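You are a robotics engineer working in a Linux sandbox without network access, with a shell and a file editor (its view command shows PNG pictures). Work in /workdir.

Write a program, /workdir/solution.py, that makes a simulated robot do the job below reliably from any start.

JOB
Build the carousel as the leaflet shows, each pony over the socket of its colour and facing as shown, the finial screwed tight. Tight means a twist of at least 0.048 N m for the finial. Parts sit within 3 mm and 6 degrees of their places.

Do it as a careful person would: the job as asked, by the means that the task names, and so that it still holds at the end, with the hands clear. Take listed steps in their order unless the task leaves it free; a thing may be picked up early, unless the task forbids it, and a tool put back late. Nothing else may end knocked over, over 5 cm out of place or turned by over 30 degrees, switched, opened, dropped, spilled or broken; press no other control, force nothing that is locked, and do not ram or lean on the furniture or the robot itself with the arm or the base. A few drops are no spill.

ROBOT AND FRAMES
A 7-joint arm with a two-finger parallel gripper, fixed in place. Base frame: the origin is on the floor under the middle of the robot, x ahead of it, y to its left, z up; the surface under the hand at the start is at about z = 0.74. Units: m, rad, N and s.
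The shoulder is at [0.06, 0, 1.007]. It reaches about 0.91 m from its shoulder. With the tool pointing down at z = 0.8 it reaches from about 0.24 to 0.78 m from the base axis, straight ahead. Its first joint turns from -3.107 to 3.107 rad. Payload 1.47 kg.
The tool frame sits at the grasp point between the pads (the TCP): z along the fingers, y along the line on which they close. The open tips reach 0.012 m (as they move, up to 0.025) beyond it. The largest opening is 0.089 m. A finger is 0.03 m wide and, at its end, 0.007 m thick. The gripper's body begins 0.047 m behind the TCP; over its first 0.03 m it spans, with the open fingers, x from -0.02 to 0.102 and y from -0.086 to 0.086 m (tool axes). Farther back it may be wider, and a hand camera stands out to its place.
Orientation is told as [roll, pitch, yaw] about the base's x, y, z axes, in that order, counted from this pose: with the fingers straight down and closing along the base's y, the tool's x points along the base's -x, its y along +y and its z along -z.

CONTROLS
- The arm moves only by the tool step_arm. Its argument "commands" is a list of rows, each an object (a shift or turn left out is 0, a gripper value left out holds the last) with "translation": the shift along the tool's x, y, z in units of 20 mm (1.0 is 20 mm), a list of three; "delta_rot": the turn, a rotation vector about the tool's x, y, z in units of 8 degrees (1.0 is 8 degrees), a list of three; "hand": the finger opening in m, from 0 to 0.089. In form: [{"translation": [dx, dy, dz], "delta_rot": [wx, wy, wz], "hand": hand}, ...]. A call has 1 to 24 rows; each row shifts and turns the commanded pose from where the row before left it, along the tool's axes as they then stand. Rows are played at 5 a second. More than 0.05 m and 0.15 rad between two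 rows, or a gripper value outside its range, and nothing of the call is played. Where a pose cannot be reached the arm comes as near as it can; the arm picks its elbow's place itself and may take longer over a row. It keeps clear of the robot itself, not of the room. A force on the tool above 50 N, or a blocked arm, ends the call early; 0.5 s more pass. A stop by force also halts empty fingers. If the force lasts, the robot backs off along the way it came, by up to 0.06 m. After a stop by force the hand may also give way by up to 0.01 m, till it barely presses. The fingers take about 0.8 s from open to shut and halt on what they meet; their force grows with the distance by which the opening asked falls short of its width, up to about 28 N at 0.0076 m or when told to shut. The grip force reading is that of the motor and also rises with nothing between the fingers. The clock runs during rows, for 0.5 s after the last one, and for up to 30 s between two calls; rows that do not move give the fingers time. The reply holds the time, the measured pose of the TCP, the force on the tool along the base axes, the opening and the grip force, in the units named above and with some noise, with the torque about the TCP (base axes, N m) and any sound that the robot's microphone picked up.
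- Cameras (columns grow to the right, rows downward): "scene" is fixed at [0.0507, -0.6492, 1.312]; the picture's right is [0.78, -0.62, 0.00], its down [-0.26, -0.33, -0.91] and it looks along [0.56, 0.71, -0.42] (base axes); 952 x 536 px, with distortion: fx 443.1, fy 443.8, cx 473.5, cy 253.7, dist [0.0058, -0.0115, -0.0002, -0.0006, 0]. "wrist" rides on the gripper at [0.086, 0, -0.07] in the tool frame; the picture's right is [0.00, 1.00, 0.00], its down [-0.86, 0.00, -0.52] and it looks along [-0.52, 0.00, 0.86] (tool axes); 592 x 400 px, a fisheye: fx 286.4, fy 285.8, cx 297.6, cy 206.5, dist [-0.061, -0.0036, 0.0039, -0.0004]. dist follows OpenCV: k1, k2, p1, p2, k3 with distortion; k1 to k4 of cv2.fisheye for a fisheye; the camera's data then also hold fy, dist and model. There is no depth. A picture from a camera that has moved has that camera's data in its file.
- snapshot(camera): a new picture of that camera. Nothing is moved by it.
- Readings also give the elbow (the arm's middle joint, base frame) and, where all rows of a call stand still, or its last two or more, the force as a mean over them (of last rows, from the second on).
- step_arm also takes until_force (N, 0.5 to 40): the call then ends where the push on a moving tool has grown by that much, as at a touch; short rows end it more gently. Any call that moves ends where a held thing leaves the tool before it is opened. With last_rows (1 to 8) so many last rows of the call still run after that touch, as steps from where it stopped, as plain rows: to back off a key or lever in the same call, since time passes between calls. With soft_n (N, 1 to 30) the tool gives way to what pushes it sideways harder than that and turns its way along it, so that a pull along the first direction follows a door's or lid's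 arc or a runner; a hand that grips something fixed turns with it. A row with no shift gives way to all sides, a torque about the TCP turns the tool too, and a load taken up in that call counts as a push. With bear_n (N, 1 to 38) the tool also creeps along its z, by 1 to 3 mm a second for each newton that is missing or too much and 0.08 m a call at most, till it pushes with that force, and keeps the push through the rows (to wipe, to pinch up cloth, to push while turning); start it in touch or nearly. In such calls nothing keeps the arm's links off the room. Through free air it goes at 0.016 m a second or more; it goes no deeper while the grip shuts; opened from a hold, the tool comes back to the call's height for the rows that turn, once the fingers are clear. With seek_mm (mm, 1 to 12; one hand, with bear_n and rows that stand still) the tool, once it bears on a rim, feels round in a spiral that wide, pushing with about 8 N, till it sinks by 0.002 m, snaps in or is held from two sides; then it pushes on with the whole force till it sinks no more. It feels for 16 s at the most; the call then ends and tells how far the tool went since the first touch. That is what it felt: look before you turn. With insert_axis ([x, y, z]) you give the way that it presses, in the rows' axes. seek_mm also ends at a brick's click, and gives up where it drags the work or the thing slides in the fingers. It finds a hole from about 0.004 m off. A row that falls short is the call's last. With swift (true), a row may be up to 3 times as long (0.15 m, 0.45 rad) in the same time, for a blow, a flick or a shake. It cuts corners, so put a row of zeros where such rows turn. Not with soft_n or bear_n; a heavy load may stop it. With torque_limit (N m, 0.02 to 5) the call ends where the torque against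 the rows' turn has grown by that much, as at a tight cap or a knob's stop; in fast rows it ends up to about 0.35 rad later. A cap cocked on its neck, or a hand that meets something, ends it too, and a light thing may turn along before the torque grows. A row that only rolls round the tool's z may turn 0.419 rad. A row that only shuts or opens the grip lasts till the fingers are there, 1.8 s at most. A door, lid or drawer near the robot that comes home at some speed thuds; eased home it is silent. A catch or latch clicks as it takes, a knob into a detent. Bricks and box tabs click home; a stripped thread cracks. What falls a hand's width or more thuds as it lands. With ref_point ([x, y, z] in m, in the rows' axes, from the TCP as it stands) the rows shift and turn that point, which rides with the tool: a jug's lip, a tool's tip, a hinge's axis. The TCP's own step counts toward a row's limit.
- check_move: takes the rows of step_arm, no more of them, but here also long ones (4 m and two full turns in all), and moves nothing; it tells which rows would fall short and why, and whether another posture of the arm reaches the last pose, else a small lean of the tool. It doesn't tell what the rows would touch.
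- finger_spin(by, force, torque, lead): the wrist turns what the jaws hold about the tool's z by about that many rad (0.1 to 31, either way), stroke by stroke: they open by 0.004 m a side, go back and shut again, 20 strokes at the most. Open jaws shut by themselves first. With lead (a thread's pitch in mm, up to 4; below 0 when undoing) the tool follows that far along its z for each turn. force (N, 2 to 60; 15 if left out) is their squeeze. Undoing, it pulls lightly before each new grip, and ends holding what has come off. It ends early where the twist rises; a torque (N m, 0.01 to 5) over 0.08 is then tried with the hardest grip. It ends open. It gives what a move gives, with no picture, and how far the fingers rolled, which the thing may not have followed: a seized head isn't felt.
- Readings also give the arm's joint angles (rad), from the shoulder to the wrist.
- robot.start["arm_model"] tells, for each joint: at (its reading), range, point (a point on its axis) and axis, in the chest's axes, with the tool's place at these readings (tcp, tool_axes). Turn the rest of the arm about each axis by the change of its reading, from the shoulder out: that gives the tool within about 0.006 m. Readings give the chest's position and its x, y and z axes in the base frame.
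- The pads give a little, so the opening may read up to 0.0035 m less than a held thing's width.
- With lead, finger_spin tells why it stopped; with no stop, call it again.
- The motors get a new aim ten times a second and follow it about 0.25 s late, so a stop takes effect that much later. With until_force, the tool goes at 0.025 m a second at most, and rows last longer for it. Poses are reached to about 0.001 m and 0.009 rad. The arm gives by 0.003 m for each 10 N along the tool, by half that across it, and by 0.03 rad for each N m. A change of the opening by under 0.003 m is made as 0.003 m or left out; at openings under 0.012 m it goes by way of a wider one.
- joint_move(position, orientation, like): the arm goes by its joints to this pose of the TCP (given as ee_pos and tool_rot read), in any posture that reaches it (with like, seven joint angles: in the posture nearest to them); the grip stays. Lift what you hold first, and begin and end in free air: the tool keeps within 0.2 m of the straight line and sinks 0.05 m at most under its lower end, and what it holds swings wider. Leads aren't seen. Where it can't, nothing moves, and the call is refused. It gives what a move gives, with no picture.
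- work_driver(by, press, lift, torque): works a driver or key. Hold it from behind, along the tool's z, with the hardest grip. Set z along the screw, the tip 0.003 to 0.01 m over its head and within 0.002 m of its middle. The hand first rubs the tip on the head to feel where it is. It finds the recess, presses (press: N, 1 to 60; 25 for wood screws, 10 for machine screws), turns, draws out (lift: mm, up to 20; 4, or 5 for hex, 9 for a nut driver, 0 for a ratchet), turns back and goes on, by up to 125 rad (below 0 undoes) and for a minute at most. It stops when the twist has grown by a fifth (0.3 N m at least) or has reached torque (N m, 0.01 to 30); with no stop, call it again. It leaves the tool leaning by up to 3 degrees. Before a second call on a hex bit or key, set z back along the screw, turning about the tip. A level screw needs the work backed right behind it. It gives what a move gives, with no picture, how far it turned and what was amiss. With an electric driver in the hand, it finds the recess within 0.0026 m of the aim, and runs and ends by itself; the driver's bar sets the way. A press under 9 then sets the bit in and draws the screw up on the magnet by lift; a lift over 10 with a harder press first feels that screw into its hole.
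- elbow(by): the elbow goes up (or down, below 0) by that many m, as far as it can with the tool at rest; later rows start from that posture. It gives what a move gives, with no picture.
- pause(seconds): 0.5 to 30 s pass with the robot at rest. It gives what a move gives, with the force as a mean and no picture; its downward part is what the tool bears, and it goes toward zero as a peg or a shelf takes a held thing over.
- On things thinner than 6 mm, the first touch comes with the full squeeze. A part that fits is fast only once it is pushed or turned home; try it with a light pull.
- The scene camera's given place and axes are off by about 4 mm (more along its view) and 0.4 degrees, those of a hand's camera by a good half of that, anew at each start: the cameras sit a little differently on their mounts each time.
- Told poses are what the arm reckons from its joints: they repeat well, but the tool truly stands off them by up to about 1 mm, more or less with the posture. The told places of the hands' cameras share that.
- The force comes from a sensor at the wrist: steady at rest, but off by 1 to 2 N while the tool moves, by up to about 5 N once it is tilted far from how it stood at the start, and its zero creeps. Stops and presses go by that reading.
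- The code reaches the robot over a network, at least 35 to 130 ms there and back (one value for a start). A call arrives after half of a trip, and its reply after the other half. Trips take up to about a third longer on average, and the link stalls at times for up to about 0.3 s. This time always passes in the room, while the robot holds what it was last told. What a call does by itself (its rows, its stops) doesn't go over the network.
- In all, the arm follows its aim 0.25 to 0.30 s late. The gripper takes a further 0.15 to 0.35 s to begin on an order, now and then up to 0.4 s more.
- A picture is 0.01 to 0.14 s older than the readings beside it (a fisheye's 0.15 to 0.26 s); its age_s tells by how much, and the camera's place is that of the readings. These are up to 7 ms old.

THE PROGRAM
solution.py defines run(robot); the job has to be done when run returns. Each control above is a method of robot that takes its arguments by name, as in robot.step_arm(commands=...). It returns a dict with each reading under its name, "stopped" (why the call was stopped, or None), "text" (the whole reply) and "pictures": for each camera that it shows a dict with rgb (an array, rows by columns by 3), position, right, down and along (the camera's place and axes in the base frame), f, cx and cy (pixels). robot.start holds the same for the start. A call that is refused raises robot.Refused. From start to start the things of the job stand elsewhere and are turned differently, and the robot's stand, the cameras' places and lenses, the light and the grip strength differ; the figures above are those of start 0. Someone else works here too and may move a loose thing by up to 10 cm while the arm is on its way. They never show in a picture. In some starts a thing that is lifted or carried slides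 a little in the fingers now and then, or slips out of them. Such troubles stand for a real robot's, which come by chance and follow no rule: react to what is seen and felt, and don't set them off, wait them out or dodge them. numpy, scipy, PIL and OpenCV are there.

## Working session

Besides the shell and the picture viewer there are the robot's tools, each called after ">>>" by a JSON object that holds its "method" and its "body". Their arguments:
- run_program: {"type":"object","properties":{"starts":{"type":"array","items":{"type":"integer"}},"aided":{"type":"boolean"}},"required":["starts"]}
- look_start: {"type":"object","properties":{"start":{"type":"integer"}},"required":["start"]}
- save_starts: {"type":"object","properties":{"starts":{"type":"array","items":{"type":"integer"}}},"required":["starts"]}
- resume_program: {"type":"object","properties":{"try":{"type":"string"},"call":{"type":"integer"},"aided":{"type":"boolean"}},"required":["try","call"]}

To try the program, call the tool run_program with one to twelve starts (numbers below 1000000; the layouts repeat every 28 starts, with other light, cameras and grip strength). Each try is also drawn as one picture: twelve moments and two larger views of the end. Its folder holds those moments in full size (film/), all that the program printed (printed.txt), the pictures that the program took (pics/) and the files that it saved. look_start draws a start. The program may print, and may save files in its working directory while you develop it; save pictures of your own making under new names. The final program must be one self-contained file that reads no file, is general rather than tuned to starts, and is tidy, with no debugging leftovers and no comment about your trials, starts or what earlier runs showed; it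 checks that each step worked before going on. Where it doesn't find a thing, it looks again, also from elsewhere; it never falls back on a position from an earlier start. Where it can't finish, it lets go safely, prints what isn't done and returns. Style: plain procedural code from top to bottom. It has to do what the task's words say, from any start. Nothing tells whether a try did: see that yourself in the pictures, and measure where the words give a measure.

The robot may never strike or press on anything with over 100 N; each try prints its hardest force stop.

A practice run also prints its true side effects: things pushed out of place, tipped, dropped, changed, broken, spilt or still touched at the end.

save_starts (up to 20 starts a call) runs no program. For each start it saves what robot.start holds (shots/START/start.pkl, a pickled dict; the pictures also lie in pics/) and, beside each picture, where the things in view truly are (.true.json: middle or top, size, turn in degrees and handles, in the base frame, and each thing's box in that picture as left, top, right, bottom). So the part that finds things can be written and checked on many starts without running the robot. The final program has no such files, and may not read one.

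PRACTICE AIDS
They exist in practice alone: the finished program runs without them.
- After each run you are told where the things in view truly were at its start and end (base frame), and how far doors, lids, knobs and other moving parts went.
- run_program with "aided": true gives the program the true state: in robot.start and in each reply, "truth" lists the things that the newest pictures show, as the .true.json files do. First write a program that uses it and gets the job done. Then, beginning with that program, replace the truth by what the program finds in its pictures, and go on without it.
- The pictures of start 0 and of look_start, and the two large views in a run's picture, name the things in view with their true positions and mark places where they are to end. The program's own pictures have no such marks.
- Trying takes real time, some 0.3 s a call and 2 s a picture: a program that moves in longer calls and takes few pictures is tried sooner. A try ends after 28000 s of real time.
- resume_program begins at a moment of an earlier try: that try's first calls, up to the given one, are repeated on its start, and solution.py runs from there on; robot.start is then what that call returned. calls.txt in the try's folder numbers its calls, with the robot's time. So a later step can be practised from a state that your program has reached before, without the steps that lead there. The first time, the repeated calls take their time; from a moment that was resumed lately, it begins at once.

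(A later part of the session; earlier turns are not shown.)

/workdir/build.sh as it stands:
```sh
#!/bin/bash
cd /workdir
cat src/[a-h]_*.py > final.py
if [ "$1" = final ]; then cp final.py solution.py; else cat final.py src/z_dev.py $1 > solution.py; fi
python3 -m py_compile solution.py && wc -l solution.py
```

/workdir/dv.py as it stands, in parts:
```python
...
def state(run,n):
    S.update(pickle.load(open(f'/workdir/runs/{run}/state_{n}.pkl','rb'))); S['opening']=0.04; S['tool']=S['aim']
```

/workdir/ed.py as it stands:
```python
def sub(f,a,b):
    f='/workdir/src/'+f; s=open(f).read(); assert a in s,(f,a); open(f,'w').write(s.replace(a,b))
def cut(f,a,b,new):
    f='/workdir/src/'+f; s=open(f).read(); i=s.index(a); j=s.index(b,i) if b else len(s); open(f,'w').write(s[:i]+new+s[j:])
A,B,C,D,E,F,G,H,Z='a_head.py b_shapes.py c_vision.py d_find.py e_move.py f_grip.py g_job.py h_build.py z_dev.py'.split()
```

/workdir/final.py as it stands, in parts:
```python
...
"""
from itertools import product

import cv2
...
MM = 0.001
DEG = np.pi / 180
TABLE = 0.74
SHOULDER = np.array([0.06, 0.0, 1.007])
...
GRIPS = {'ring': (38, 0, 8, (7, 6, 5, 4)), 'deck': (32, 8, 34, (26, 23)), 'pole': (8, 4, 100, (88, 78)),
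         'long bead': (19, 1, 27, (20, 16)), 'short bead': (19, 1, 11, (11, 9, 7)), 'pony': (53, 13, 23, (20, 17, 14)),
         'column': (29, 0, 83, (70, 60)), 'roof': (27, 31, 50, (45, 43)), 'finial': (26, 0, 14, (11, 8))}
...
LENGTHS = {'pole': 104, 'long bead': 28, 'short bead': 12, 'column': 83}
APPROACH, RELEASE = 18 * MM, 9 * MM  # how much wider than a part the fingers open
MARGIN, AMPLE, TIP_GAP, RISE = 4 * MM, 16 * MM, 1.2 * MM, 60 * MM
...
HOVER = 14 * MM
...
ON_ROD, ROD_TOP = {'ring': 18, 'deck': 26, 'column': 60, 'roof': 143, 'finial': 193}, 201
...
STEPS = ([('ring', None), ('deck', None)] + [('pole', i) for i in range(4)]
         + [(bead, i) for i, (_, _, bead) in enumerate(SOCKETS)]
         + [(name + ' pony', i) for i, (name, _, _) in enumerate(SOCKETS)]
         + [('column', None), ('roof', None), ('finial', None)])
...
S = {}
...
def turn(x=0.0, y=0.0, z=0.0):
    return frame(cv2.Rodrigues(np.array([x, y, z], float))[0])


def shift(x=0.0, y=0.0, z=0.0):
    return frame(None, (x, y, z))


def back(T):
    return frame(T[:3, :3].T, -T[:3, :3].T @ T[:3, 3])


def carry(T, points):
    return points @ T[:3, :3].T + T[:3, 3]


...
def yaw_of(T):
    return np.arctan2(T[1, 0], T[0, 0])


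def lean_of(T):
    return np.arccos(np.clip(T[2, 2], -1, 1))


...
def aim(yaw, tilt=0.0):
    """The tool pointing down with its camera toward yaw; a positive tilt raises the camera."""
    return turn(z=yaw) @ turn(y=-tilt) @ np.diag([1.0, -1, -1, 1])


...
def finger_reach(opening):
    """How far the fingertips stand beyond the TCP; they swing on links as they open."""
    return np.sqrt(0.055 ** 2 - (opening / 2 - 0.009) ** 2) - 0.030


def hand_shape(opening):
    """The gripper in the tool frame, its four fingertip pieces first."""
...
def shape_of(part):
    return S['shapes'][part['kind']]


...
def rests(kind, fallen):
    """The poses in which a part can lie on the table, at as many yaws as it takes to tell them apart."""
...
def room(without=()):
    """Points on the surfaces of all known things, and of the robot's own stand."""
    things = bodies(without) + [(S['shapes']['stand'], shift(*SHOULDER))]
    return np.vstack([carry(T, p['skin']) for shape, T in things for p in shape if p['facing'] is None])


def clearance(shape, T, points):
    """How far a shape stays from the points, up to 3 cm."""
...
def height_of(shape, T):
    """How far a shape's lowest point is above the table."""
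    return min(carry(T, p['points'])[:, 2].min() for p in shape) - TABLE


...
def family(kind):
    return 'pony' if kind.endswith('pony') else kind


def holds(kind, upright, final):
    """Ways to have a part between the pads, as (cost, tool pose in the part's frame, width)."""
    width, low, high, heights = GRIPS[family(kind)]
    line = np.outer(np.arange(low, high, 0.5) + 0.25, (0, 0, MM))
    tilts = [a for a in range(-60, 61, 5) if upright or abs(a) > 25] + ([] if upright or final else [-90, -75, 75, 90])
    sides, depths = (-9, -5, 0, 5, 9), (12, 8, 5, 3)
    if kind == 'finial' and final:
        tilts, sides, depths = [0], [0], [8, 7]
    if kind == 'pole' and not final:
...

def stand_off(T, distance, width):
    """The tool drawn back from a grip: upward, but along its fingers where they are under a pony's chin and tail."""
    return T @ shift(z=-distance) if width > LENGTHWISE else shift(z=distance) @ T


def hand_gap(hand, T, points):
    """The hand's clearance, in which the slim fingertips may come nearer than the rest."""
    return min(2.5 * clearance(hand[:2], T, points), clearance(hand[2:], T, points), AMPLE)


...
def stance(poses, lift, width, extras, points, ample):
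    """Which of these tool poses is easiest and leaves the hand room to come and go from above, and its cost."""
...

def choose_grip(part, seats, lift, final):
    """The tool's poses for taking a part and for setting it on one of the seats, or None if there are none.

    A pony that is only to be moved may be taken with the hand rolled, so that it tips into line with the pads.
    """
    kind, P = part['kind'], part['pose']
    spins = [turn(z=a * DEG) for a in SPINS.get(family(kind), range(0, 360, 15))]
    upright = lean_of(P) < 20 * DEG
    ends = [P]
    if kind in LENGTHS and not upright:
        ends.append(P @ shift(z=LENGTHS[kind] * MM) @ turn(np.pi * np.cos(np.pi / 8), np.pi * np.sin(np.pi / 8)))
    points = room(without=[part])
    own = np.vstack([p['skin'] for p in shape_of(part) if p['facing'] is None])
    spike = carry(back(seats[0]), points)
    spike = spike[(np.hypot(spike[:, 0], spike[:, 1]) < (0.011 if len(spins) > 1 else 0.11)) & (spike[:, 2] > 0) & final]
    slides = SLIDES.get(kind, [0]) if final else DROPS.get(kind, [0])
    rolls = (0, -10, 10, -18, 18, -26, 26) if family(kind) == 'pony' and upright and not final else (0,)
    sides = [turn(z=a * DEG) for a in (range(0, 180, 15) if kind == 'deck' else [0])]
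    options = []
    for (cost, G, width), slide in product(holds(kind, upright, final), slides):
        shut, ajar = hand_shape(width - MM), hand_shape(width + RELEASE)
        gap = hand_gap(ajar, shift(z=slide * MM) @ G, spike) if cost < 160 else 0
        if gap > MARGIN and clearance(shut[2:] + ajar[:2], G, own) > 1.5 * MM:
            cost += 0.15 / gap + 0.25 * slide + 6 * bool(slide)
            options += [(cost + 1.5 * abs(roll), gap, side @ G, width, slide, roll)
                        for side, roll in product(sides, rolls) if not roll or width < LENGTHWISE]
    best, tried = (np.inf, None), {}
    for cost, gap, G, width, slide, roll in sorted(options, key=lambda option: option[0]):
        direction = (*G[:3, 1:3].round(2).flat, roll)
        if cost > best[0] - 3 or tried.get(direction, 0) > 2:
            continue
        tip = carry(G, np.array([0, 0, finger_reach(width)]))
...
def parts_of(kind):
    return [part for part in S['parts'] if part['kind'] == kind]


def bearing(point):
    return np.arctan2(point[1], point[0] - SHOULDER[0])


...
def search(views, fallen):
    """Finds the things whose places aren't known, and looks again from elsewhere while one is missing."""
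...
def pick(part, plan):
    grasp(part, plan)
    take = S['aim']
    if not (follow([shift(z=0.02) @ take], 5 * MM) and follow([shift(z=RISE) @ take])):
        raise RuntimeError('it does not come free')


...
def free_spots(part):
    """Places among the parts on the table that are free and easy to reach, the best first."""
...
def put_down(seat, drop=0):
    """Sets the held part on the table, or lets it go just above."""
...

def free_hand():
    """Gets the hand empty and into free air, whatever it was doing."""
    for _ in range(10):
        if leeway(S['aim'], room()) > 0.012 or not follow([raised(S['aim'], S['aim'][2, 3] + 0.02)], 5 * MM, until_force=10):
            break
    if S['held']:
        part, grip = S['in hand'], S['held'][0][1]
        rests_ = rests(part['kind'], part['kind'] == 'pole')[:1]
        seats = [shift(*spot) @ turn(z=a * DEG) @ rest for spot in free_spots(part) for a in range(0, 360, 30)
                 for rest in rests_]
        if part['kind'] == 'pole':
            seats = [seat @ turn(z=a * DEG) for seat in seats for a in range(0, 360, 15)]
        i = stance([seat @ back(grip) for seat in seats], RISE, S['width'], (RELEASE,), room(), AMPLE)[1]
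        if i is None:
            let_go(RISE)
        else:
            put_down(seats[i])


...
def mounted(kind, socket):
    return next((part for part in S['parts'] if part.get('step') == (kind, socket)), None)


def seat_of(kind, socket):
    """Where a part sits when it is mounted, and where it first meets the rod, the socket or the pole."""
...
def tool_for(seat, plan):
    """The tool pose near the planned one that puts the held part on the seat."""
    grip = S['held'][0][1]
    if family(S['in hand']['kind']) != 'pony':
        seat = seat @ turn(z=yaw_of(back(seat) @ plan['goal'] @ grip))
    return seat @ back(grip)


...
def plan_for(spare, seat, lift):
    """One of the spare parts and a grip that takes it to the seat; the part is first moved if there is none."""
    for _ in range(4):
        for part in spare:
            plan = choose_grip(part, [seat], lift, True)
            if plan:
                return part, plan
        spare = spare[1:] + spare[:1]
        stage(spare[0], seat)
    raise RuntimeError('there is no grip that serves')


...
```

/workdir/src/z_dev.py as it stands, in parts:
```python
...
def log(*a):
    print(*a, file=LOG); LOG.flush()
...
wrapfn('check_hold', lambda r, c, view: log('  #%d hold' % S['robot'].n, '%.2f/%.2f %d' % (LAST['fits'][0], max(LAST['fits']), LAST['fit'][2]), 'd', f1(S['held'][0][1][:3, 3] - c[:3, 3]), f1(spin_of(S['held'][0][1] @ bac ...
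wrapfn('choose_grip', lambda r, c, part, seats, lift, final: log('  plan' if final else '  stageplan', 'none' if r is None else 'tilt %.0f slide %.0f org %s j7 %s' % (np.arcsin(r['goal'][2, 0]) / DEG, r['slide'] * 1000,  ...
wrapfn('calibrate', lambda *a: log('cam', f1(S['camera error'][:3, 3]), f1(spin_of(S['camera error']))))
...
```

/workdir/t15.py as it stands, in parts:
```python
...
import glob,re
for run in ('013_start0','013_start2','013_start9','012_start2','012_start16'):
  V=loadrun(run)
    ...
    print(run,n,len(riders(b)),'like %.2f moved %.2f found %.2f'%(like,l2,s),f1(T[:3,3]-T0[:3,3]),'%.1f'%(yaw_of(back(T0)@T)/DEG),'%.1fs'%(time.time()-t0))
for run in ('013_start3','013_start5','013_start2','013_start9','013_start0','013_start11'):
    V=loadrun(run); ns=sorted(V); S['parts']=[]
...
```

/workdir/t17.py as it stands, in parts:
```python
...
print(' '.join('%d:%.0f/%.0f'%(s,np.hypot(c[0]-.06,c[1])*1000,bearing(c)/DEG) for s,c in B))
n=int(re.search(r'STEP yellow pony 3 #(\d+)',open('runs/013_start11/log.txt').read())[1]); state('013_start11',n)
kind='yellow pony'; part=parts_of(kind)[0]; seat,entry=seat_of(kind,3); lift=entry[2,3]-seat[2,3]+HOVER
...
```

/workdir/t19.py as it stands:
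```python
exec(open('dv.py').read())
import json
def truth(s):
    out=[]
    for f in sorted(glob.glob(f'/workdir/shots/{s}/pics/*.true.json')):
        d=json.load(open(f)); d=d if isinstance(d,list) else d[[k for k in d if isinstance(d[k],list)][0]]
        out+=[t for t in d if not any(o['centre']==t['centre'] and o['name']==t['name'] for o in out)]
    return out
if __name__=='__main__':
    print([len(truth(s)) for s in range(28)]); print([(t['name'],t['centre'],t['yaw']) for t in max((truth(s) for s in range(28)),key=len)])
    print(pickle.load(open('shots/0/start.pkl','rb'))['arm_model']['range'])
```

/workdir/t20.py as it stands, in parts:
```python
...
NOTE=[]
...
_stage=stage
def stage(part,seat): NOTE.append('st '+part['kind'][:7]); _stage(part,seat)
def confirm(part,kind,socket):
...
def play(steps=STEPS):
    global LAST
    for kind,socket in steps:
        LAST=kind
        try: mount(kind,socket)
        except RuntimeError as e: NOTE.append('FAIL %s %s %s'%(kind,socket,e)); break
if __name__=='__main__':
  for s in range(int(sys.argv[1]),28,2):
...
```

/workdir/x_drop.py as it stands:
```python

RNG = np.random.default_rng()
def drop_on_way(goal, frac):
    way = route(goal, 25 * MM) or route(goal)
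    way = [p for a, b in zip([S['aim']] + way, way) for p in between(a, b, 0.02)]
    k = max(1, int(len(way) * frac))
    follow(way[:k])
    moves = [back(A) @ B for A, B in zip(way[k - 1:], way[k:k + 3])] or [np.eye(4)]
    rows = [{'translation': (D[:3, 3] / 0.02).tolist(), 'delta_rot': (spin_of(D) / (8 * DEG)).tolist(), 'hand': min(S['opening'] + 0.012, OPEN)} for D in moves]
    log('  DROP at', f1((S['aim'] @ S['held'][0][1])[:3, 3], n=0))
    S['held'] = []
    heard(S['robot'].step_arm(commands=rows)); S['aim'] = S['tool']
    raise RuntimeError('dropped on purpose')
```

>>> {"method": "run_program", "body": {"starts": [4,13], "aided": true}}

```text
start 4: the program ran to its end; ended at 1105 s after 572 calls; force stops 0; side effects: none; picture: runs/014_start4/film.png
truly, at the start (base frame, m): carousel foot middle [0.471, -0.052, 0.84], turned -86.0 degrees; bearing ring middle [0.299, -0.002, 0.744], turned 4.0 degrees; carousel deck middle [0.554, 0.164, 0.757], turned -68.0 degrees; carousel pole middle [0.526, -0.206, 0.797], turned -112.0 degrees; short bead middle [0.325, -0.328, 0.746], turned -7.0 degrees; wooden pony middle [0.39, -0.413, 0.768], turned -53.0 degrees; carousel pole middle [0.51, -0.247, 0.797], turned -112.0 degrees; long bead middle [0.3, -0.169, 0.754], turned -89.0 degrees; wooden pony middle [0.299, -0.111, 0.768], turned -21.0 degrees; carousel pole middle [0.494, -0.288, 0.797], turned -112.0 degrees; short bead middle [0.676, -0.332, 0.746], turned -138.0 degrees; wooden pony middle [0.603, -0.332, 0.768], turned 106.0 degrees; carousel pole middle [0.478, -0.329, 0.797], turned -112.0 degrees; long bead middle [0.38, -0.191, 0.754], turned 118.0 degrees; wooden pony middle [0.348, -0.245, 0.768],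 turned -163.0 degrees; striped column middle [0.546, 0.362, 0.781], turned 73.0 degrees
truly, at the end (base frame, m): 
purple pony: dropped on purpose
pink pony: dropped on purpose
column: dropped on purpose
finial: dropped on purpose
green pony: dropped on purpose
green pony: there is no way to take it
green pony: there is no way to take it
green pony: there is no way to take it
green pony: there is no way to take it
short bead: dropped on purpose

start 13: the program ran to its end; ended at 821 s after 457 calls; force stops 0; side effects: none; picture: runs/014_start13/film.png
truly, at the start (base frame, m): carousel foot middle [0.622, 0.083, 0.84], turned -86.0 degrees; bearing ring middle [0.426, 0.006, 0.744], turned 175.0 degrees; carousel deck middle [0.587, 0.314, 0.757], turned -75.0 degrees; carousel pole middle [0.678, -0.069, 0.797], turned -80.0 degrees; short bead middle [0.503, -0.097, 0.746], turned 177.0 degrees; wooden pony middle [0.603, -0.209, 0.768], turned -141.0 degrees; carousel pole middle [0.686, -0.112, 0.797], turned -80.0 degrees; long bead middle [0.452, 0.074, 0.754], turned -20.0 degrees; wooden pony middle [0.466, -0.196, 0.768], turned 105.0 degrees; carousel pole middle [0.693, -0.155, 0.797], turned -80.0 degrees; short bead middle [0.756, 0.045, 0.746], turned -80.0 degrees; wooden pony middle [0.442, 0.167, 0.768], turned 51.0 degrees; carousel pole middle [0.701, -0.199, 0.797], turned -80.0 degrees; long bead middle [0.752, -0.282, 0.754], turned 57.0 degrees; wooden pony middle [0.842, -0.157, 0.768], turned 95.0 degrees; striped column middle [0.699, 0.516, 0.781], turned -115.0 degrees
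truly, at the end (base frame, m): carousel foot middle [0.622, 0.083, 0.84], turned -86.0 degrees; bearing ring middle [0.426, 0.006, 0.744], turned 175.0 degrees; carousel deck middle [0.587, 0.314, 0.757], turned -75.0 degrees; carousel pole middle [0.678, -0.069, 0.797], turned -80.0 degrees; short bead middle [0.454, -0.097, 0.746], turned 130.0 degrees; wooden pony middle [0.555, -0.052, 0.768], turned 170.0 degrees; carousel pole middle [0.687, -0.11, 0.797], turned -82.0 degrees; long bead middle [0.452, 0.074, 0.754], turned -20.0 degrees; wooden pony middle [0.478, -0.219, 0.768], turned 132.0 degrees; carousel pole middle [0.693, -0.155, 0.797], turned -80.0 degrees; short bead middle [0.756, 0.045, 0.746], turned -80.0 degrees; wooden pony middle [0.442, 0.167, 0.768], turned 51.0 degrees; carousel pole middle [0.701, -0.199, 0.797], turned -80.0 degrees; long bead middle [0.752, -0.282, 0.754], turned 57.0 degrees; wooden pony middle [0.605, -0.181, 0.768], turned 158.0 degrees; striped column middle [0.473, 0.409, 0.781], turned -68.0 degrees
purple pony: dropped on purpose
pink pony: dropped on purpose
pink pony: it is not where it was
column: dropped on purpose
finial: dropped on purpose
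green pony: dropped on purpose
short bead: dropped on purpose
```

```bash
cd /workdir && cat > sl.py <<'E'
import sys,re
for run in sys.argv[1].split(','):
    print('==',run); last=None
    for l in open(f'/workdir/runs/{run}/log.txt').read().splitlines():
        if 'search' in l: l=' | '.join(x for x in l.split(' | ') if '(' in x or 'search' in x or (len(x.split())>1 and x.split()[-1][0]=='0' and float(x.split()[-1])<0.4))
        if re.search(sys.argv[2],l) and not (len(sys.argv)>3 and re.search(sys.argv[3],l)):
            k=re.sub(r'[\d.]+s$','',l)
            if k!=last: print(l[:170])
            last=k
E
python3 sl.py 014_start4,014_start13 'DROP|search|stageplan|!!!|hold|measure (pu|pi|gr|co|fi|sh)|END' 'purpose'
```

```text
== 014_start4
  #25 search foot 0.96
  stageplan tilt 10 slide 0 org (-4 -0 37) j7 (2.4 -1.3) 3.1s
  #61 measure purple pony True 0.83 143 d (0.4 0.5 0.0) 0.0 err(-0.8 0.1 0.0) tilt 0/0.0 dyaw -0
  DROP at (570 -190 881)
  #93 search ~foot 0.94 | foot 0.95(469 -51 740)0 | rack 0.77(501 -268 740)0 | purple  0.80(672 -86 748)90
  stageplan none 1.8s
  stageplan tilt -0 slide 0 org (-20 -4 19) j7 (-2.6 0.4) 1.9s
  #99 measure purple pony True 0.80 175 d (-0.3 0.1 -0.0) -0.3 err(-2.1 0.8 0.0) tilt 90/90.0 dyaw 1
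  #109 hold 0.43/0.50 207 d (-0.0 0.5 -0.5) (-0.1 -2.3 0.2) w 54.4 err(0.5 -0.8 -0.6) tilt 90/92.2 dyaw 3
  #136 search ~foot 0.95 | foot 0.96(469 -52 740)0 | rack 0.76(500 -268 740)0
  stageplan none 2.1s
  stageplan tilt -15 slide 0 org (-14 -4 23) j7 (0.3 -0.9) 2.3s
  #147 measure purple pony True 0.75 322 d (1.0 0.3 -0.1) -0.1 err(-0.4 -1.2 -0.0) tilt 90/90.0 dyaw -0
  #157 hold 0.76/0.76 210 d (0.9 -0.1 0.4) (0.0 0.6 -0.0) w 54.0 err(0.5 0.6 -0.3) tilt 90/89.2 dyaw -0
  #185 search ~foot 0.95 | foot 0.95(470 -52 740)0 | rack 0.77(500 -268 740)0
  stageplan none 2.2s
  stageplan tilt -15 slide 0 org (-16 -4 24) j7 (-0.9 -0.9) 2.3s
  #195 measure purple pony True 0.75 322 d (0.8 1.1 -0.1) -0.3 err(0.3 0.9 -0.0) tilt 90/90.0 dyaw -0
  #204 hold 0.74/0.74 205 d (0.5 0.0 -0.0) (0.0 -0.3 0.0) w 54.0 err(-0.5 0.9 -0.9) tilt 90/90.4 dyaw 1
  #232 search ~foot 0.94 | foot 0.96(470 -52 740)0 | rack 0.77(500 -268 740)0
  stageplan none 2.2s
  stageplan tilt -15 slide 0 org (-14 -4 23) j7 (-0.9 -0.9) 2.3s
  #242 measure purple pony True 0.79 322 d (1.2 0.7 -0.0) 0.6 err(-0.1 0.8 0.0) tilt 90/90.0 dyaw 0
  #251 hold 0.75/0.75 209 d (0.1 0.2 0.4) (0.0 -0.0 0.0) w 54.0 err(0.3 0.4 -0.5) tilt 90/89.9 dyaw -0
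  stageplan tilt 0 slide 0 org (0 -0 37) j7 (0.0 -0.1) 2.9s
  #260 measure pink pony True 0.77 148 d (-1.0 2.3 0.0) -0.0 err(-2.2 2.6 0.0) tilt 0/0.0 dyaw -1
  DROP at (387 -405 830)
  #291 search ~foot 0.94 | foot 0.95(470 -51 740)0 | rack 0.77(501 -268 740)0 | pink po 0.94(383 -399 740)0
  stageplan tilt 5 slide 0 org (-5 0 73) j7 (-0.3 0.3) 0.8s
  #296 measure column True 0.71 183 d (0.4 1.4 -0.0) -0.8 err(0.2 0.5 0.5) tilt 0/0.0
  DROP at (546 357 823)
  #328 search ~foot 0.94 | foot 0.95(470 -51 740)0 | rack 0.76(501 -268 740)0 | column 0.60(528 248 754)90
  stageplan tilt 60 slide 0 org (-52 0 47) j7 (-0.5 -2.3) 0.9s
  #338 measure column True 0.60 282 d (-0.4 0.0 -0.0) 0.1 err(4.9 -1.0 -0.7) tilt 90/90.0
  #348 hold 0.83/0.83 117 d (-0.4 -0.5 -1.3) (21.3 -1.3 -11.6) w 29.5 err(-0.3 -0.7 0.2) tilt 180/1.4
  #376 search ~foot 0.95 | foot 0.96(470 -52 740)0 | rack 0.77(501 -268 740)0
  stageplan tilt -10 slide 0 org (2 0 28) j7 (-0.1 0.0) 1.7s
  #381 measure finial True 1.00 66 d (-0.2 -0.1 0.0) 0.0 
  DROP at (395 103 827)
  #413 search ~foot 0.94 | foot 0.94(470 -51 740)0 | rack 0.78(500 -268 740)0 | finial 0.78(396 160 740)0
  stageplan tilt -15 slide 0 org (-15 0 48) j7 (-0.0 0.6) 3.5s
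  #423 measure green pony True 0.80 253 d (0.2 0.2 0.0) -0.2 
  DROP at (566 -52 980)
  #455 search ~foot 0.94 | foot 0.95(470 -51 740)0 | rack 0.77(501 -268 740)0 | green p 0.66(709 -178 748)90
  stageplan none 2.3s
!!! #455 green pony there is no way to take it
  #481 search ~foot 0.94 | foot 0.95(470 -51 740)0 | rack 0.76(501 -268 740)0
  stageplan none 2.2s
!!! #481 green pony there is no way to take it
  #507 search ~foot 0.94 | foot 0.95(470 -52 740)0 | rack 0.76(501 -268 740)0
  stageplan none 2.2s
!!! #507 green pony there is no way to take it
  #533 search ~foot 0.94 | foot 0.95(470 -52 740)0 | rack 0.76(501 -268 740)0
  stageplan none 2.2s
!!! #533 green pony there is no way to take it
  stageplan tilt 5 slide 0 org (-1 0 28) j7 (-0.0 -1.2) 2.5s
  #540 measure short bead True 1.00 40 d (0.7 0.8 0.0) 0.0 
  DROP at (667 -69 834)
  #572 search ~foot 0.94 | foot 0.94(470 -51 740)0 | rack 0.76(501 -268 740)0 | short b 0.90(646 -38 740)0
END t=1105 real=837 mounted 0
== 014_start13
  #26 search foot 0.93
  stageplan tilt 15 slide 0 org (16 6 47) j7 (1.5 -2.1) 4.7s
  #62 measure purple pony True 0.89 127 d (0.8 -0.6 -0.0) -2.1 err(-0.5 0.7 -0.0) tilt 0/0.0 dyaw 0
  DROP at (663 -136 893)
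  #95 search ~foot 0.93 | foot 0.93(621 84 740)0 | rack 0.77(688 -132 740)0 | purple  0.49(596 -184 740)0
  stageplan tilt 10 slide 0 org (11 0 52) j7 (-1.1 -2.0) 3.2s
  #102 measure pink pony True 0.78 137 d (-0.0 -0.2 0.0) -0.1 err(-0.2 1.6 0.0) tilt 0/0.0 dyaw 0
  DROP at (582 -110 835)
  #134 search ~foot 0.92 | foot 0.94(621 84 740)0 | rack 0.78(689 -133 740)0 | pink po 0.81(586 -106 748)90
  stageplan none 2.2s
  stageplan tilt -0 slide 0 org (-20 -4 19) j7 (2.7 2.0) 2.5s
  #141 measure pink pony True 0.80 177 d (-0.2 -0.9 -0.0) -0.8 err(-1.1 0.6 0.0) tilt 90/90.0 dyaw 1
  #150 hold 0.63/0.67 206 d (0.7 0.1 -0.1) (-0.1 -1.1 0.1) w 54.3 err(-0.7 -0.2 -0.6) tilt 90/91.1 dyaw 1
  #177 search ~foot 0.93 | foot 0.93(621 84 740)0 | rack 0.78(688 -133 740)0
  stageplan none 2.1s
  stageplan tilt -0 slide 0 org (-20 -4 19) j7 (2.0 2.0) 2.9s
  #184 measure pink pony False 0.00 176 d (0.0 0.0 0.0) 0.0 err(-67.5 6.9 0.0) tilt 90/90.0 dyaw 3
!!! #184 pink pony it is not where it was
  #208 search pink po 0.85(625 -61 748)90 | foot 0.94(621 84 740)0 | rack 0.75(689 -133 740)0
  stageplan none 2.3s
  stageplan tilt 50 slide 0 org (-6 -4 30) j7 (0.9 -2.5) 2.4s
  #220 measure pink pony True 0.77 307 d (-0.3 -0.6 -0.1) 0.3 err(-1.2 -0.6 -0.1) tilt 90/90.0 dyaw 0
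  #231 hold 0.62/0.62 180 d (-0.2 0.5 0.3) (0.0 -0.6 0.0) w 54.0 err(-0.6 0.0 -0.2) tilt 2/0.8 dyaw -0
  #259 search ~foot 0.92 | foot 0.93(622 84 740)0 | rack 0.77(688 -133 740)0
  stageplan tilt 30 slide 0 org (-30 -0 69) j7 (-0.1 2.3) 1.1s
  #265 measure column True 0.91 99 d (2.6 1.1 0.0) -0.6 err(-1.3 -0.0 0.5) tilt 0/0.0
  DROP at (495 456 812)
  #297 search ~foot 0.94 | foot 0.94(622 84 740)0 | rack 0.78(689 -133 740)0 | column 0.76(364 426 754)90
  stageplan tilt 60 slide 0 org (-52 0 47) j7 (0.5 2.4) 1.1s
  #306 measure column True 0.54 443 d (-0.2 -0.4 -0.0) 0.1 err(-0.8 -1.2 -0.7) tilt 90/90.0
  #316 hold 0.89/0.91 115 d (0.1 0.0 -1.8) (8.3 -1.5 -4.7) w 29.7 err(-2.4 1.1 -0.8) tilt 179/1.4
  #344 search ~foot 0.93 | foot 0.93(621 84 740)0 | rack 0.77(688 -133 740)0
  stageplan tilt -5 slide 0 org (1 0 28) j7 (1.2 0.1) 1.7s
  #350 measure finial True 0.95 61 d (0.1 -0.2 0.0) -0.0 
  DROP at (452 294 830)
  #382 search ~foot 0.93 | foot 0.93(621 84 740)0 | rack 0.79(688 -133 740)0 | finial 0.83(552 217 740)0
  stageplan tilt -5 slide 0 org (2 0 37) j7 (0.7 0.3) 3.2s
  #388 measure green pony True 0.76 196 d (1.3 0.2 0.0) 0.3 err(1.1 -0.7 0.1) tilt 0/0.0 dyaw 0
  DROP at (470 -205 824)
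  #419 search ~foot 0.93 | foot 0.93(621 84 740)0 | rack 0.77(689 -133 740)0 | green p 0.84(480 -221 740)0
  stageplan tilt -5 slide 0 org (1 0 28) j7 (-0.7 -0.0) 2.8s
  #426 measure short bead True 0.98 42 d (0.6 0.4 0.0) 0.0 err(-0.2 1.1 0.1) tilt 0/0.0
  DROP at (463 -103 830)
  #457 search ~foot 0.92 | foot 0.92(621 84 740)0 | rack 0.79(689 -133 740)0 | short b 0.86(453 -96 740)0
END t=821 real=573 mounted 0
```

```bash
cd /workdir && cat > e4.py <<'E'
from ed import *
cut(F,"def holds(","def stand_off",'''def pad_places(kind, upright, final):
    """Where the pads can close on a part: extra cost, width, the points that they touch, a frame, and aims in it.

    An aim tells how far ahead and how high in that frame the pads go, the tool's yaw and tilt, and how far
    the aim lies aside on the pads and behind their tips.
    """
    width, low, high, heights = GRIPS[family(kind)]
    line = np.outer(np.arange(low, high, 0.5) + 0.25, (0, 0, MM))
    tilts = [a for a in range(-60, 61, 5) if upright or abs(a) > 25] + ([] if upright or final else [-90, -75, 75, 90])
    sides, depths = (-9, -5, 0, 5, 9), (12, 8, 5, 3)
    if family(kind) == 'pony':
        flank = np.vstack([p['skin'][p['skin'][:, 1] > 7.9 * MM] for p in S['shapes'][kind] if p['colour']])
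        yield 0, 16, flank, np.eye(4), product((-12, 0, 12, 18, 24), (24, 30, 36, 42), (0, 180), tilts, [0], [12])
        if not final:
            yield 30, width, line, np.eye(4), product([-4], heights, (-90, 90), tilts, sides, depths)
        for side in () if upright or final else (-90, 90):
            rump = shift(-15 * MM, 0, 15.5 * MM) @ turn(x=side * DEG)
            yield 30, 31, carry(rump, line - line.mean(0)), rump, product([0], [0], (0, 180), range(-30, 31, 10), [0], [5])
    elif kind == 'finial' and final:
        yield 0, width, line, np.eye(4), product([0], heights, [0], [0], [0], [8, 7])
    else:
        heights += (52,) if kind == 'pole' and not final else ()
        yield 0, width, line, np.eye(4), product([0], heights, [0], tilts, sides, depths)
    if kind.endswith('bead') and not upright and not final:
        end_on = shift(z=LENGTHS[kind] / 2 * MM) @ turn(x=90 * DEG)
        yield 30, LENGTHS[kind], carry(end_on, line - line.mean(0)), end_on, product([0], [0], (0, 180), [0], sides, [7])


@cache
def holds(kind, upright, final):
    """Ways to have a part between the pads, as (cost, tool pose in the part's frame, width)."""
    own = np.vstack([p['skin'] for p in S['shapes'][kind] if p['facing'] is None])
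    found = []
    for extra, width, contact, lie, aims in pad_places(kind, upright, final):
        reach = finger_reach((width - 1) * MM) / MM
        hand = hand_shape((width - 1) * MM)[2:] + hand_shape(width * MM + RELEASE)[:2]
        for ahead, height, yaw, tilt, side, depth in aims:
            G = (lie @ shift(ahead * MM, 0, height * MM) @ aim(yaw * DEG, tilt * DEG)
                 @ shift(side * MM, 0, (depth - reach) * MM))
            x, _, z = carry(back(G), contact).T / MM
            inside = np.min([reach - z, 36 - reach + z, 15 - np.abs(x), (11 - np.abs(x) + 0.8 * (reach - z)) / 1.3], 0)
            touch = np.clip(inside / 2, 0, 1).sum() / 2
            if touch > 2 and clearance(hand, G, own) > 1.5 * MM:
                cost = extra + 0.25 * abs(tilt) + 0.25 * abs(tilt - 25) + abs(side) + 200 / touch + 0.2 * abs(ahead)
                found.append((cost + 0.2 * abs(height - GRIPS[family(kind)][3][0]), G, width * MM))
    return found


''')
sub(A,"from itertools import product\n","from functools import cache\nfrom itertools import product\n")
sub(F,"def choose_grip(part, seats, lift, final):\n    \"\"\"The tool's poses for taking a part and for setting","def choose_grip(part, P, seats, lift, final):\n    \"\"\"The tool's poses for taking a part from P and for setting")
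sub(F,"    kind, P = part['kind'], part['pose']\n","    kind = part['kind']\n")
sub(F,"    own = np.vstack([p['skin'] for p in shape_of(part) if p['facing'] is None])\n    spike","    spike")
sub(F,"""        shut, ajar = hand_shape(width - MM), hand_shape(width + RELEASE)
        gap = hand_gap(ajar, shift(z=slide * MM) @ G, spike) if cost < 160 else 0
        if gap > MARGIN and clearance(shut[2:] + ajar[:2], G, own) > 1.5 * MM:
""","""        gap = hand_gap(hand_shape(width + RELEASE), shift(z=slide * MM) @ G, spike) if final else AMPLE
        if gap > MARGIN:
""")
cut(H,"def stage(","def free_hand",'''def stage(part, seat, lift):
    """Moves a part that can't be mounted from where it is: upright if it can be, else laid ready for the next move."""
    def standing(spot, yaws):
        return [shift(*spot, TABLE) @ turn(z=yaw_of(seat) + bearing(spot) - bearing(seat[:3, 3]) + a * DEG) for a in yaws]

    def onward(T):
        if part['kind'] == 'pole':
            return choose_grip(part, T, [seat], lift, True)
        return choose_grip(part, T, standing(T[:2, 3], around), RISE, False)

    P, spots, around = part['pose'], free_spots(part), range(0, 360, 30)
    choices = [standing(spot, yaws) for yaws in ((0, -25, 25), around) for spot in spots if part['kind'] != 'pole']
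    if lean_of(P) > 20 * DEG:
        lying = shift(-P[0, 3], -P[1, 3], -height_of(shape_of(part), P)) @ P
        laid = [[shift(*spot) @ turn(z=a * DEG) @ lying for a in around] for spot in spots]
        choices = chain(choices, ([T for T in seats if onward(T)] for seats in laid), laid)
    for seats in choices:
        plan = seats and choose_grip(part, P, seats, RISE, False)
        if plan:
            pick(part, plan)
            return put_down(plan['rest'], plan['slide'])
    raise RuntimeError('there is no way to take it')


''')
sub(A,"from itertools import product","from itertools import chain, product")
sub(H,"plan = choose_grip(part, [seat], lift, True)","plan = choose_grip(part, part['pose'], [seat], lift, True)")
sub(H,"stage(spare[0], seat)","stage(spare[0], seat, lift)")
sub(Z,"lambda r, c, part, seats, lift, final: log(","lambda r, c, part, P, seats, lift, final: P is part['pose'] and log(")
E
python3 e4.py; sed -i 's/def stage(part,seat): NOTE.append(\(.*\)); _stage(part,seat)/def stage(part,seat,lift): NOTE.append(\1); _stage(part,seat,lift)/' t20.py
cat > t21.py <<'E'
exec(open('t20.py').read().split("if __name__")[0])
rng=np.random.default_rng(int(sys.argv[1])); kinds=sys.argv[3].split(',')
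runs=['013_start2','013_start9','014_start4','014_start13','013_start5','013_start3','013_start11','013_start0']
def prep(run,kind,socket):
    n=min(int(f.split('_')[-1][:-4]) for f in glob.glob(f'runs/{run}/state_*.pkl')); state(run,n)
    S.update(robot=Fake,held=[],opening=0.088); S['aim']=S['tool']=shift(0.5,0,1.05)@aim(0); base=S['base']
    for k,s in STEPS[:STEPS.index((kind,socket))]:
        p=[p for p in parts_of(k) if 'step' not in p][0]; p.update(pose=seat_of(k,s)[0],step=(k,s),on=base)
        if k=='deck': base.update(kind='base',pose=p['pose']@shift(z=-ON_ROD['deck']*MM)); p['pose']=None
    spare=[p for p in parts_of(kind) if 'step' not in p]
    for p in spare[1:]: p['step']=None
    return spare[0]
ok=0; N=int(sys.argv[2])
for it in range(N):
    run=runs[it%len(runs)]; st=[s for s in STEPS if family(s[0]) in kinds or s[0].split()[-1] in kinds]; kind,socket=st[rng.integers(len(st))]
    part=prep(run,kind,socket); a,b=part['pose'][:2,3].copy(),S['base']['pose'][:2,3]
    R=[T for T in rests(kind,True) if lean_of(T)>1]; part.update(pose=None,on=None); pts=room()
    while True:
        T=shift(*(a+(b-a)*rng.random()+rng.normal(0,0.05,2)))@turn(z=rng.random()*7)@R[rng.integers(len(R))]
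        if clearance(shape_of(part),T,pts)>1*MM and np.linalg.norm(T[:2,3]-b)>0.095: break
    part['pose']=T; NOTE.clear(); t0=time.time(); play([(kind,socket)])
    if mounted(kind,socket): ok+=1
    if not mounted(kind,socket) or len(NOTE)>3: print(it,run[4:],kind,socket,'r %.0f'%(np.linalg.norm(T[:2,3]-SHOULDER[:2])*1000),'gap %.0f'%(clearance(shape_of(part),T,pts)*1000),'base %.0f'%(np.linalg.norm(T[:2,3]-b)*1000),'%.0fs'%(time.time()-t0),len(NOTE)-1,NOTE[-1][-28:],flush=True)
print(ok,'of',N)
E
export OMP_NUM_THREADS=1 OPENBLAS_NUM_THREADS=1; (timeout 560 python3 t21.py 0 24 pony > o0.txt 2>&1 & timeout 560 python3 t21.py 1 32 pole,bead,column,finial > o1.txt 2>&1; wait); cat o0.txt o1.txt
```

```text
13 start3 pink pony 1 r 755 gap 30 base 329 10s 1 1 there is no way to take it
19 start13 pink pony 1 r 607 gap 3 base 269 9s 1 1 there is no way to take it
22 of 24
1 start9 pole 0 r 572 gap 10 base 98 17s 1 0 there is no way to take it
2 start4 pole 3 r 467 gap 2 base 105 16s 1 3 there is no way to take it
3 start13 pole 2 r 604 gap 18 base 109 18s 1 2 there is no way to take it
5 start3 short bead 3 r 760 gap 23 base 245 221s 1 3 there is no way to take it
6 start11 pole 1 r 449 gap 23 base 119 16s 1 1 there is no way to take it
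7 start0 pole 2 r 609 gap 7 base 258 16s 1 2 there is no way to take it
8 start2 pole 3 r 540 gap 10 base 107 16s 1 3 there is no way to take it
9 start9 pole 2 r 624 gap 30 base 130 16s 1 2 there is no way to take it
10 start4 finial None r 342 gap 8 base 108 85s 1 e there is no way to take it
```

```bash
cd /workdir && cat > e5.py <<'E'
from ed import *
sub(F,"    sides, depths = (-9, -5, 0, 5, 9), (12, 8, 5, 3)\n","    sides, depths = (-9, -5, 0, 5, 9), (12, 8, 5, 3, 2)\n")
sub(H,"""        choices = chain(choices, ([T for T in seats if onward(T)] for seats in laid), laid)
""","""        laid = [seats for seats in laid if choose_grip(part, P, seats, RISE, False)]
        choices = chain(choices, ([T] for seats in laid for T in seats if onward(T)), laid)
""")
sub(H,"plan = seats and choose_grip(","plan = choose_grip(")
E
python3 e5.py; export OMP_NUM_THREADS=1 OPENBLAS_NUM_THREADS=1; (timeout 560 python3 t21.py 2 24 pole > o0.txt 2>&1 & timeout 560 python3 t21.py 3 24 bead,column,finial > o1.txt 2>&1; wait); cat o0.txt o1.txt
```

```text
0 start2 pole 3 r 466 gap 30 base 177 71s 4 there is no grip that serves
1 start9 pole 3 r 734 gap 17 base 198 6s 1 3 there is no way to take it
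2 start4 pole 2 r 534 gap 2 base 186 64s 4 there is no grip that serves
3 start13 pole 1 r 525 gap 16 base 136 65s 4 there is no grip that serves
4 start5 pole 1 r 672 gap 8 base 189 75s 4 there is no grip that serves
5 start3 pole 0 r 611 gap 25 base 257 73s 4 there is no grip that serves
6 start11 pole 0 r 584 gap 10 base 218 66s 4 there is no grip that serves
7 start0 pole 1 r 470 gap 30 base 139 73s 4 there is no grip that serves
8 start2 pole 1 r 516 gap 12 base 102 62s 4 there is no grip that serves
1 start9 short bead 1 r 611 gap 25 base 132 33s 1 1 there is no way to take it
7 start0 finial None r 488 gap 10 base 122 11s 1 e there is no way to take it
18 start4 finial None r 355 gap 4 base 118 14s 1 e there is no way to take it
21 of 24
```

```bash
cd /workdir && pkill -f t21.py; cat > t22.py <<'E'
import sys; sys.argv=['',0,0,'pole']
exec(open('t21.py').read().split("ok=0")[0])
part=prep('013_start2','pole',3); seat,entry=seat_of('pole',3); lift=entry[2,3]-seat[2,3]+HOVER
P=shift(0.5,-0.1)@rests('pole',True)[0]; spins=[turn(z=a*DEG) for a in range(0,360,15)]
points=room([part]); seen={}
for cost,G,w in holds('pole',False,True):
    takes=[P@s@G for s in spins]; corners=np.vstack([p['points'] for e in (APPROACH,-MM) for p in hand_shape(w+e)])
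    low=max(carry(T,corners)[:,2].min()-TABLE for T in takes if abs(T[2,1])<0.15)
    k=round(np.arcsin(G[2,0])/DEG)
    if low>TIP_GAP-0.5*MM: seen.setdefault(k,[]).append((round(low*1000,1),round(cost)))
    if low>TIP_GAP and len(seen[k])<3: print(k,stance([seat@s@G for s in spins],lift,w,(RELEASE,-MM),points,AMPLE))
print(seen)
E
python3 t22.py
```

```text
{-60: [(np.float64(1.2), 74), (np.float64(1.2), 76)], -55: [(np.float64(1.1), 70), (np.float64(1.1), 72)], -50: [(np.float64(1.1), 65), (np.float64(1.1), 67)], -45: [(np.float64(1.1), 61), (np.float64(1.1), 63)], -40: [(np.float64(1.1), 57), (np.float64(1.1), 59)], -35: [(np.float64(0.7), 53), (np.float64(0.7), 55)], 50: [(np.float64(1.1), 53), (np.float64(1.1), 55)], 55: [(np.float64(1.1), 57), (np.float64(1.1), 59)], 60: [(np.float64(1.2), 62), (np.float64(1.2), 64)]}
```

```bash
cd /workdir && python3 -c "
from ed import *
sub(F,'(-9, -5, 0, 5, 9), (12','(-10, -5, 0, 5, 10), (12')"; export OMP_NUM_THREADS=1 OPENBLAS_NUM_THREADS=1; (timeout 500 python3 t21.py 2 16 pole > o0.txt 2>&1 & timeout 500 python3 t21.py 4 16 pole > o1.txt 2>&1; wait); cat o0.txt o1.txt
```

```text
1 start9 pole 3 r 734 gap 17 base 198 6s 1 3 there is no way to take it
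9 start9 pole 1 r 746 gap 10 base 245 6s 1 1 there is no way to take it
14 of 16
0 start2 pole 2 r 607 gap 1 base 195 7s 1 2 there is no way to take it
1 start9 pole 1 r 624 gap 15 base 104 6s 1 1 there is no way to take it
3 start13 pole 2 r 646 gap 8 base 158 6s 1 2 there is no way to take it
13 of 16
```

```bash
cd /workdir && cat x_drop.py > xb.py; cat >> xb.py <<'E'
DONE = set(); _line_up = line_up
def line_up(kind, socket, plan):
    if (kind, socket) not in DONE and family(kind).split()[-1] in CHANCE and RNG.random() < CHANCE[family(kind).split()[-1]]:
        DONE.add((kind, socket)); drop_on_way(shift(z=HOVER) @ tool_for(seat_of(kind, socket)[1], plan), RNG.random())
    DONE.add((kind, socket)); _line_up(kind, socket, plan)
CHANCE = {'pole': 0.6, 'bead': 0.6, 'pony': 0.5, 'finial': 0.7}
E
./build.sh xb.py
```

```text
1517 solution.py
```

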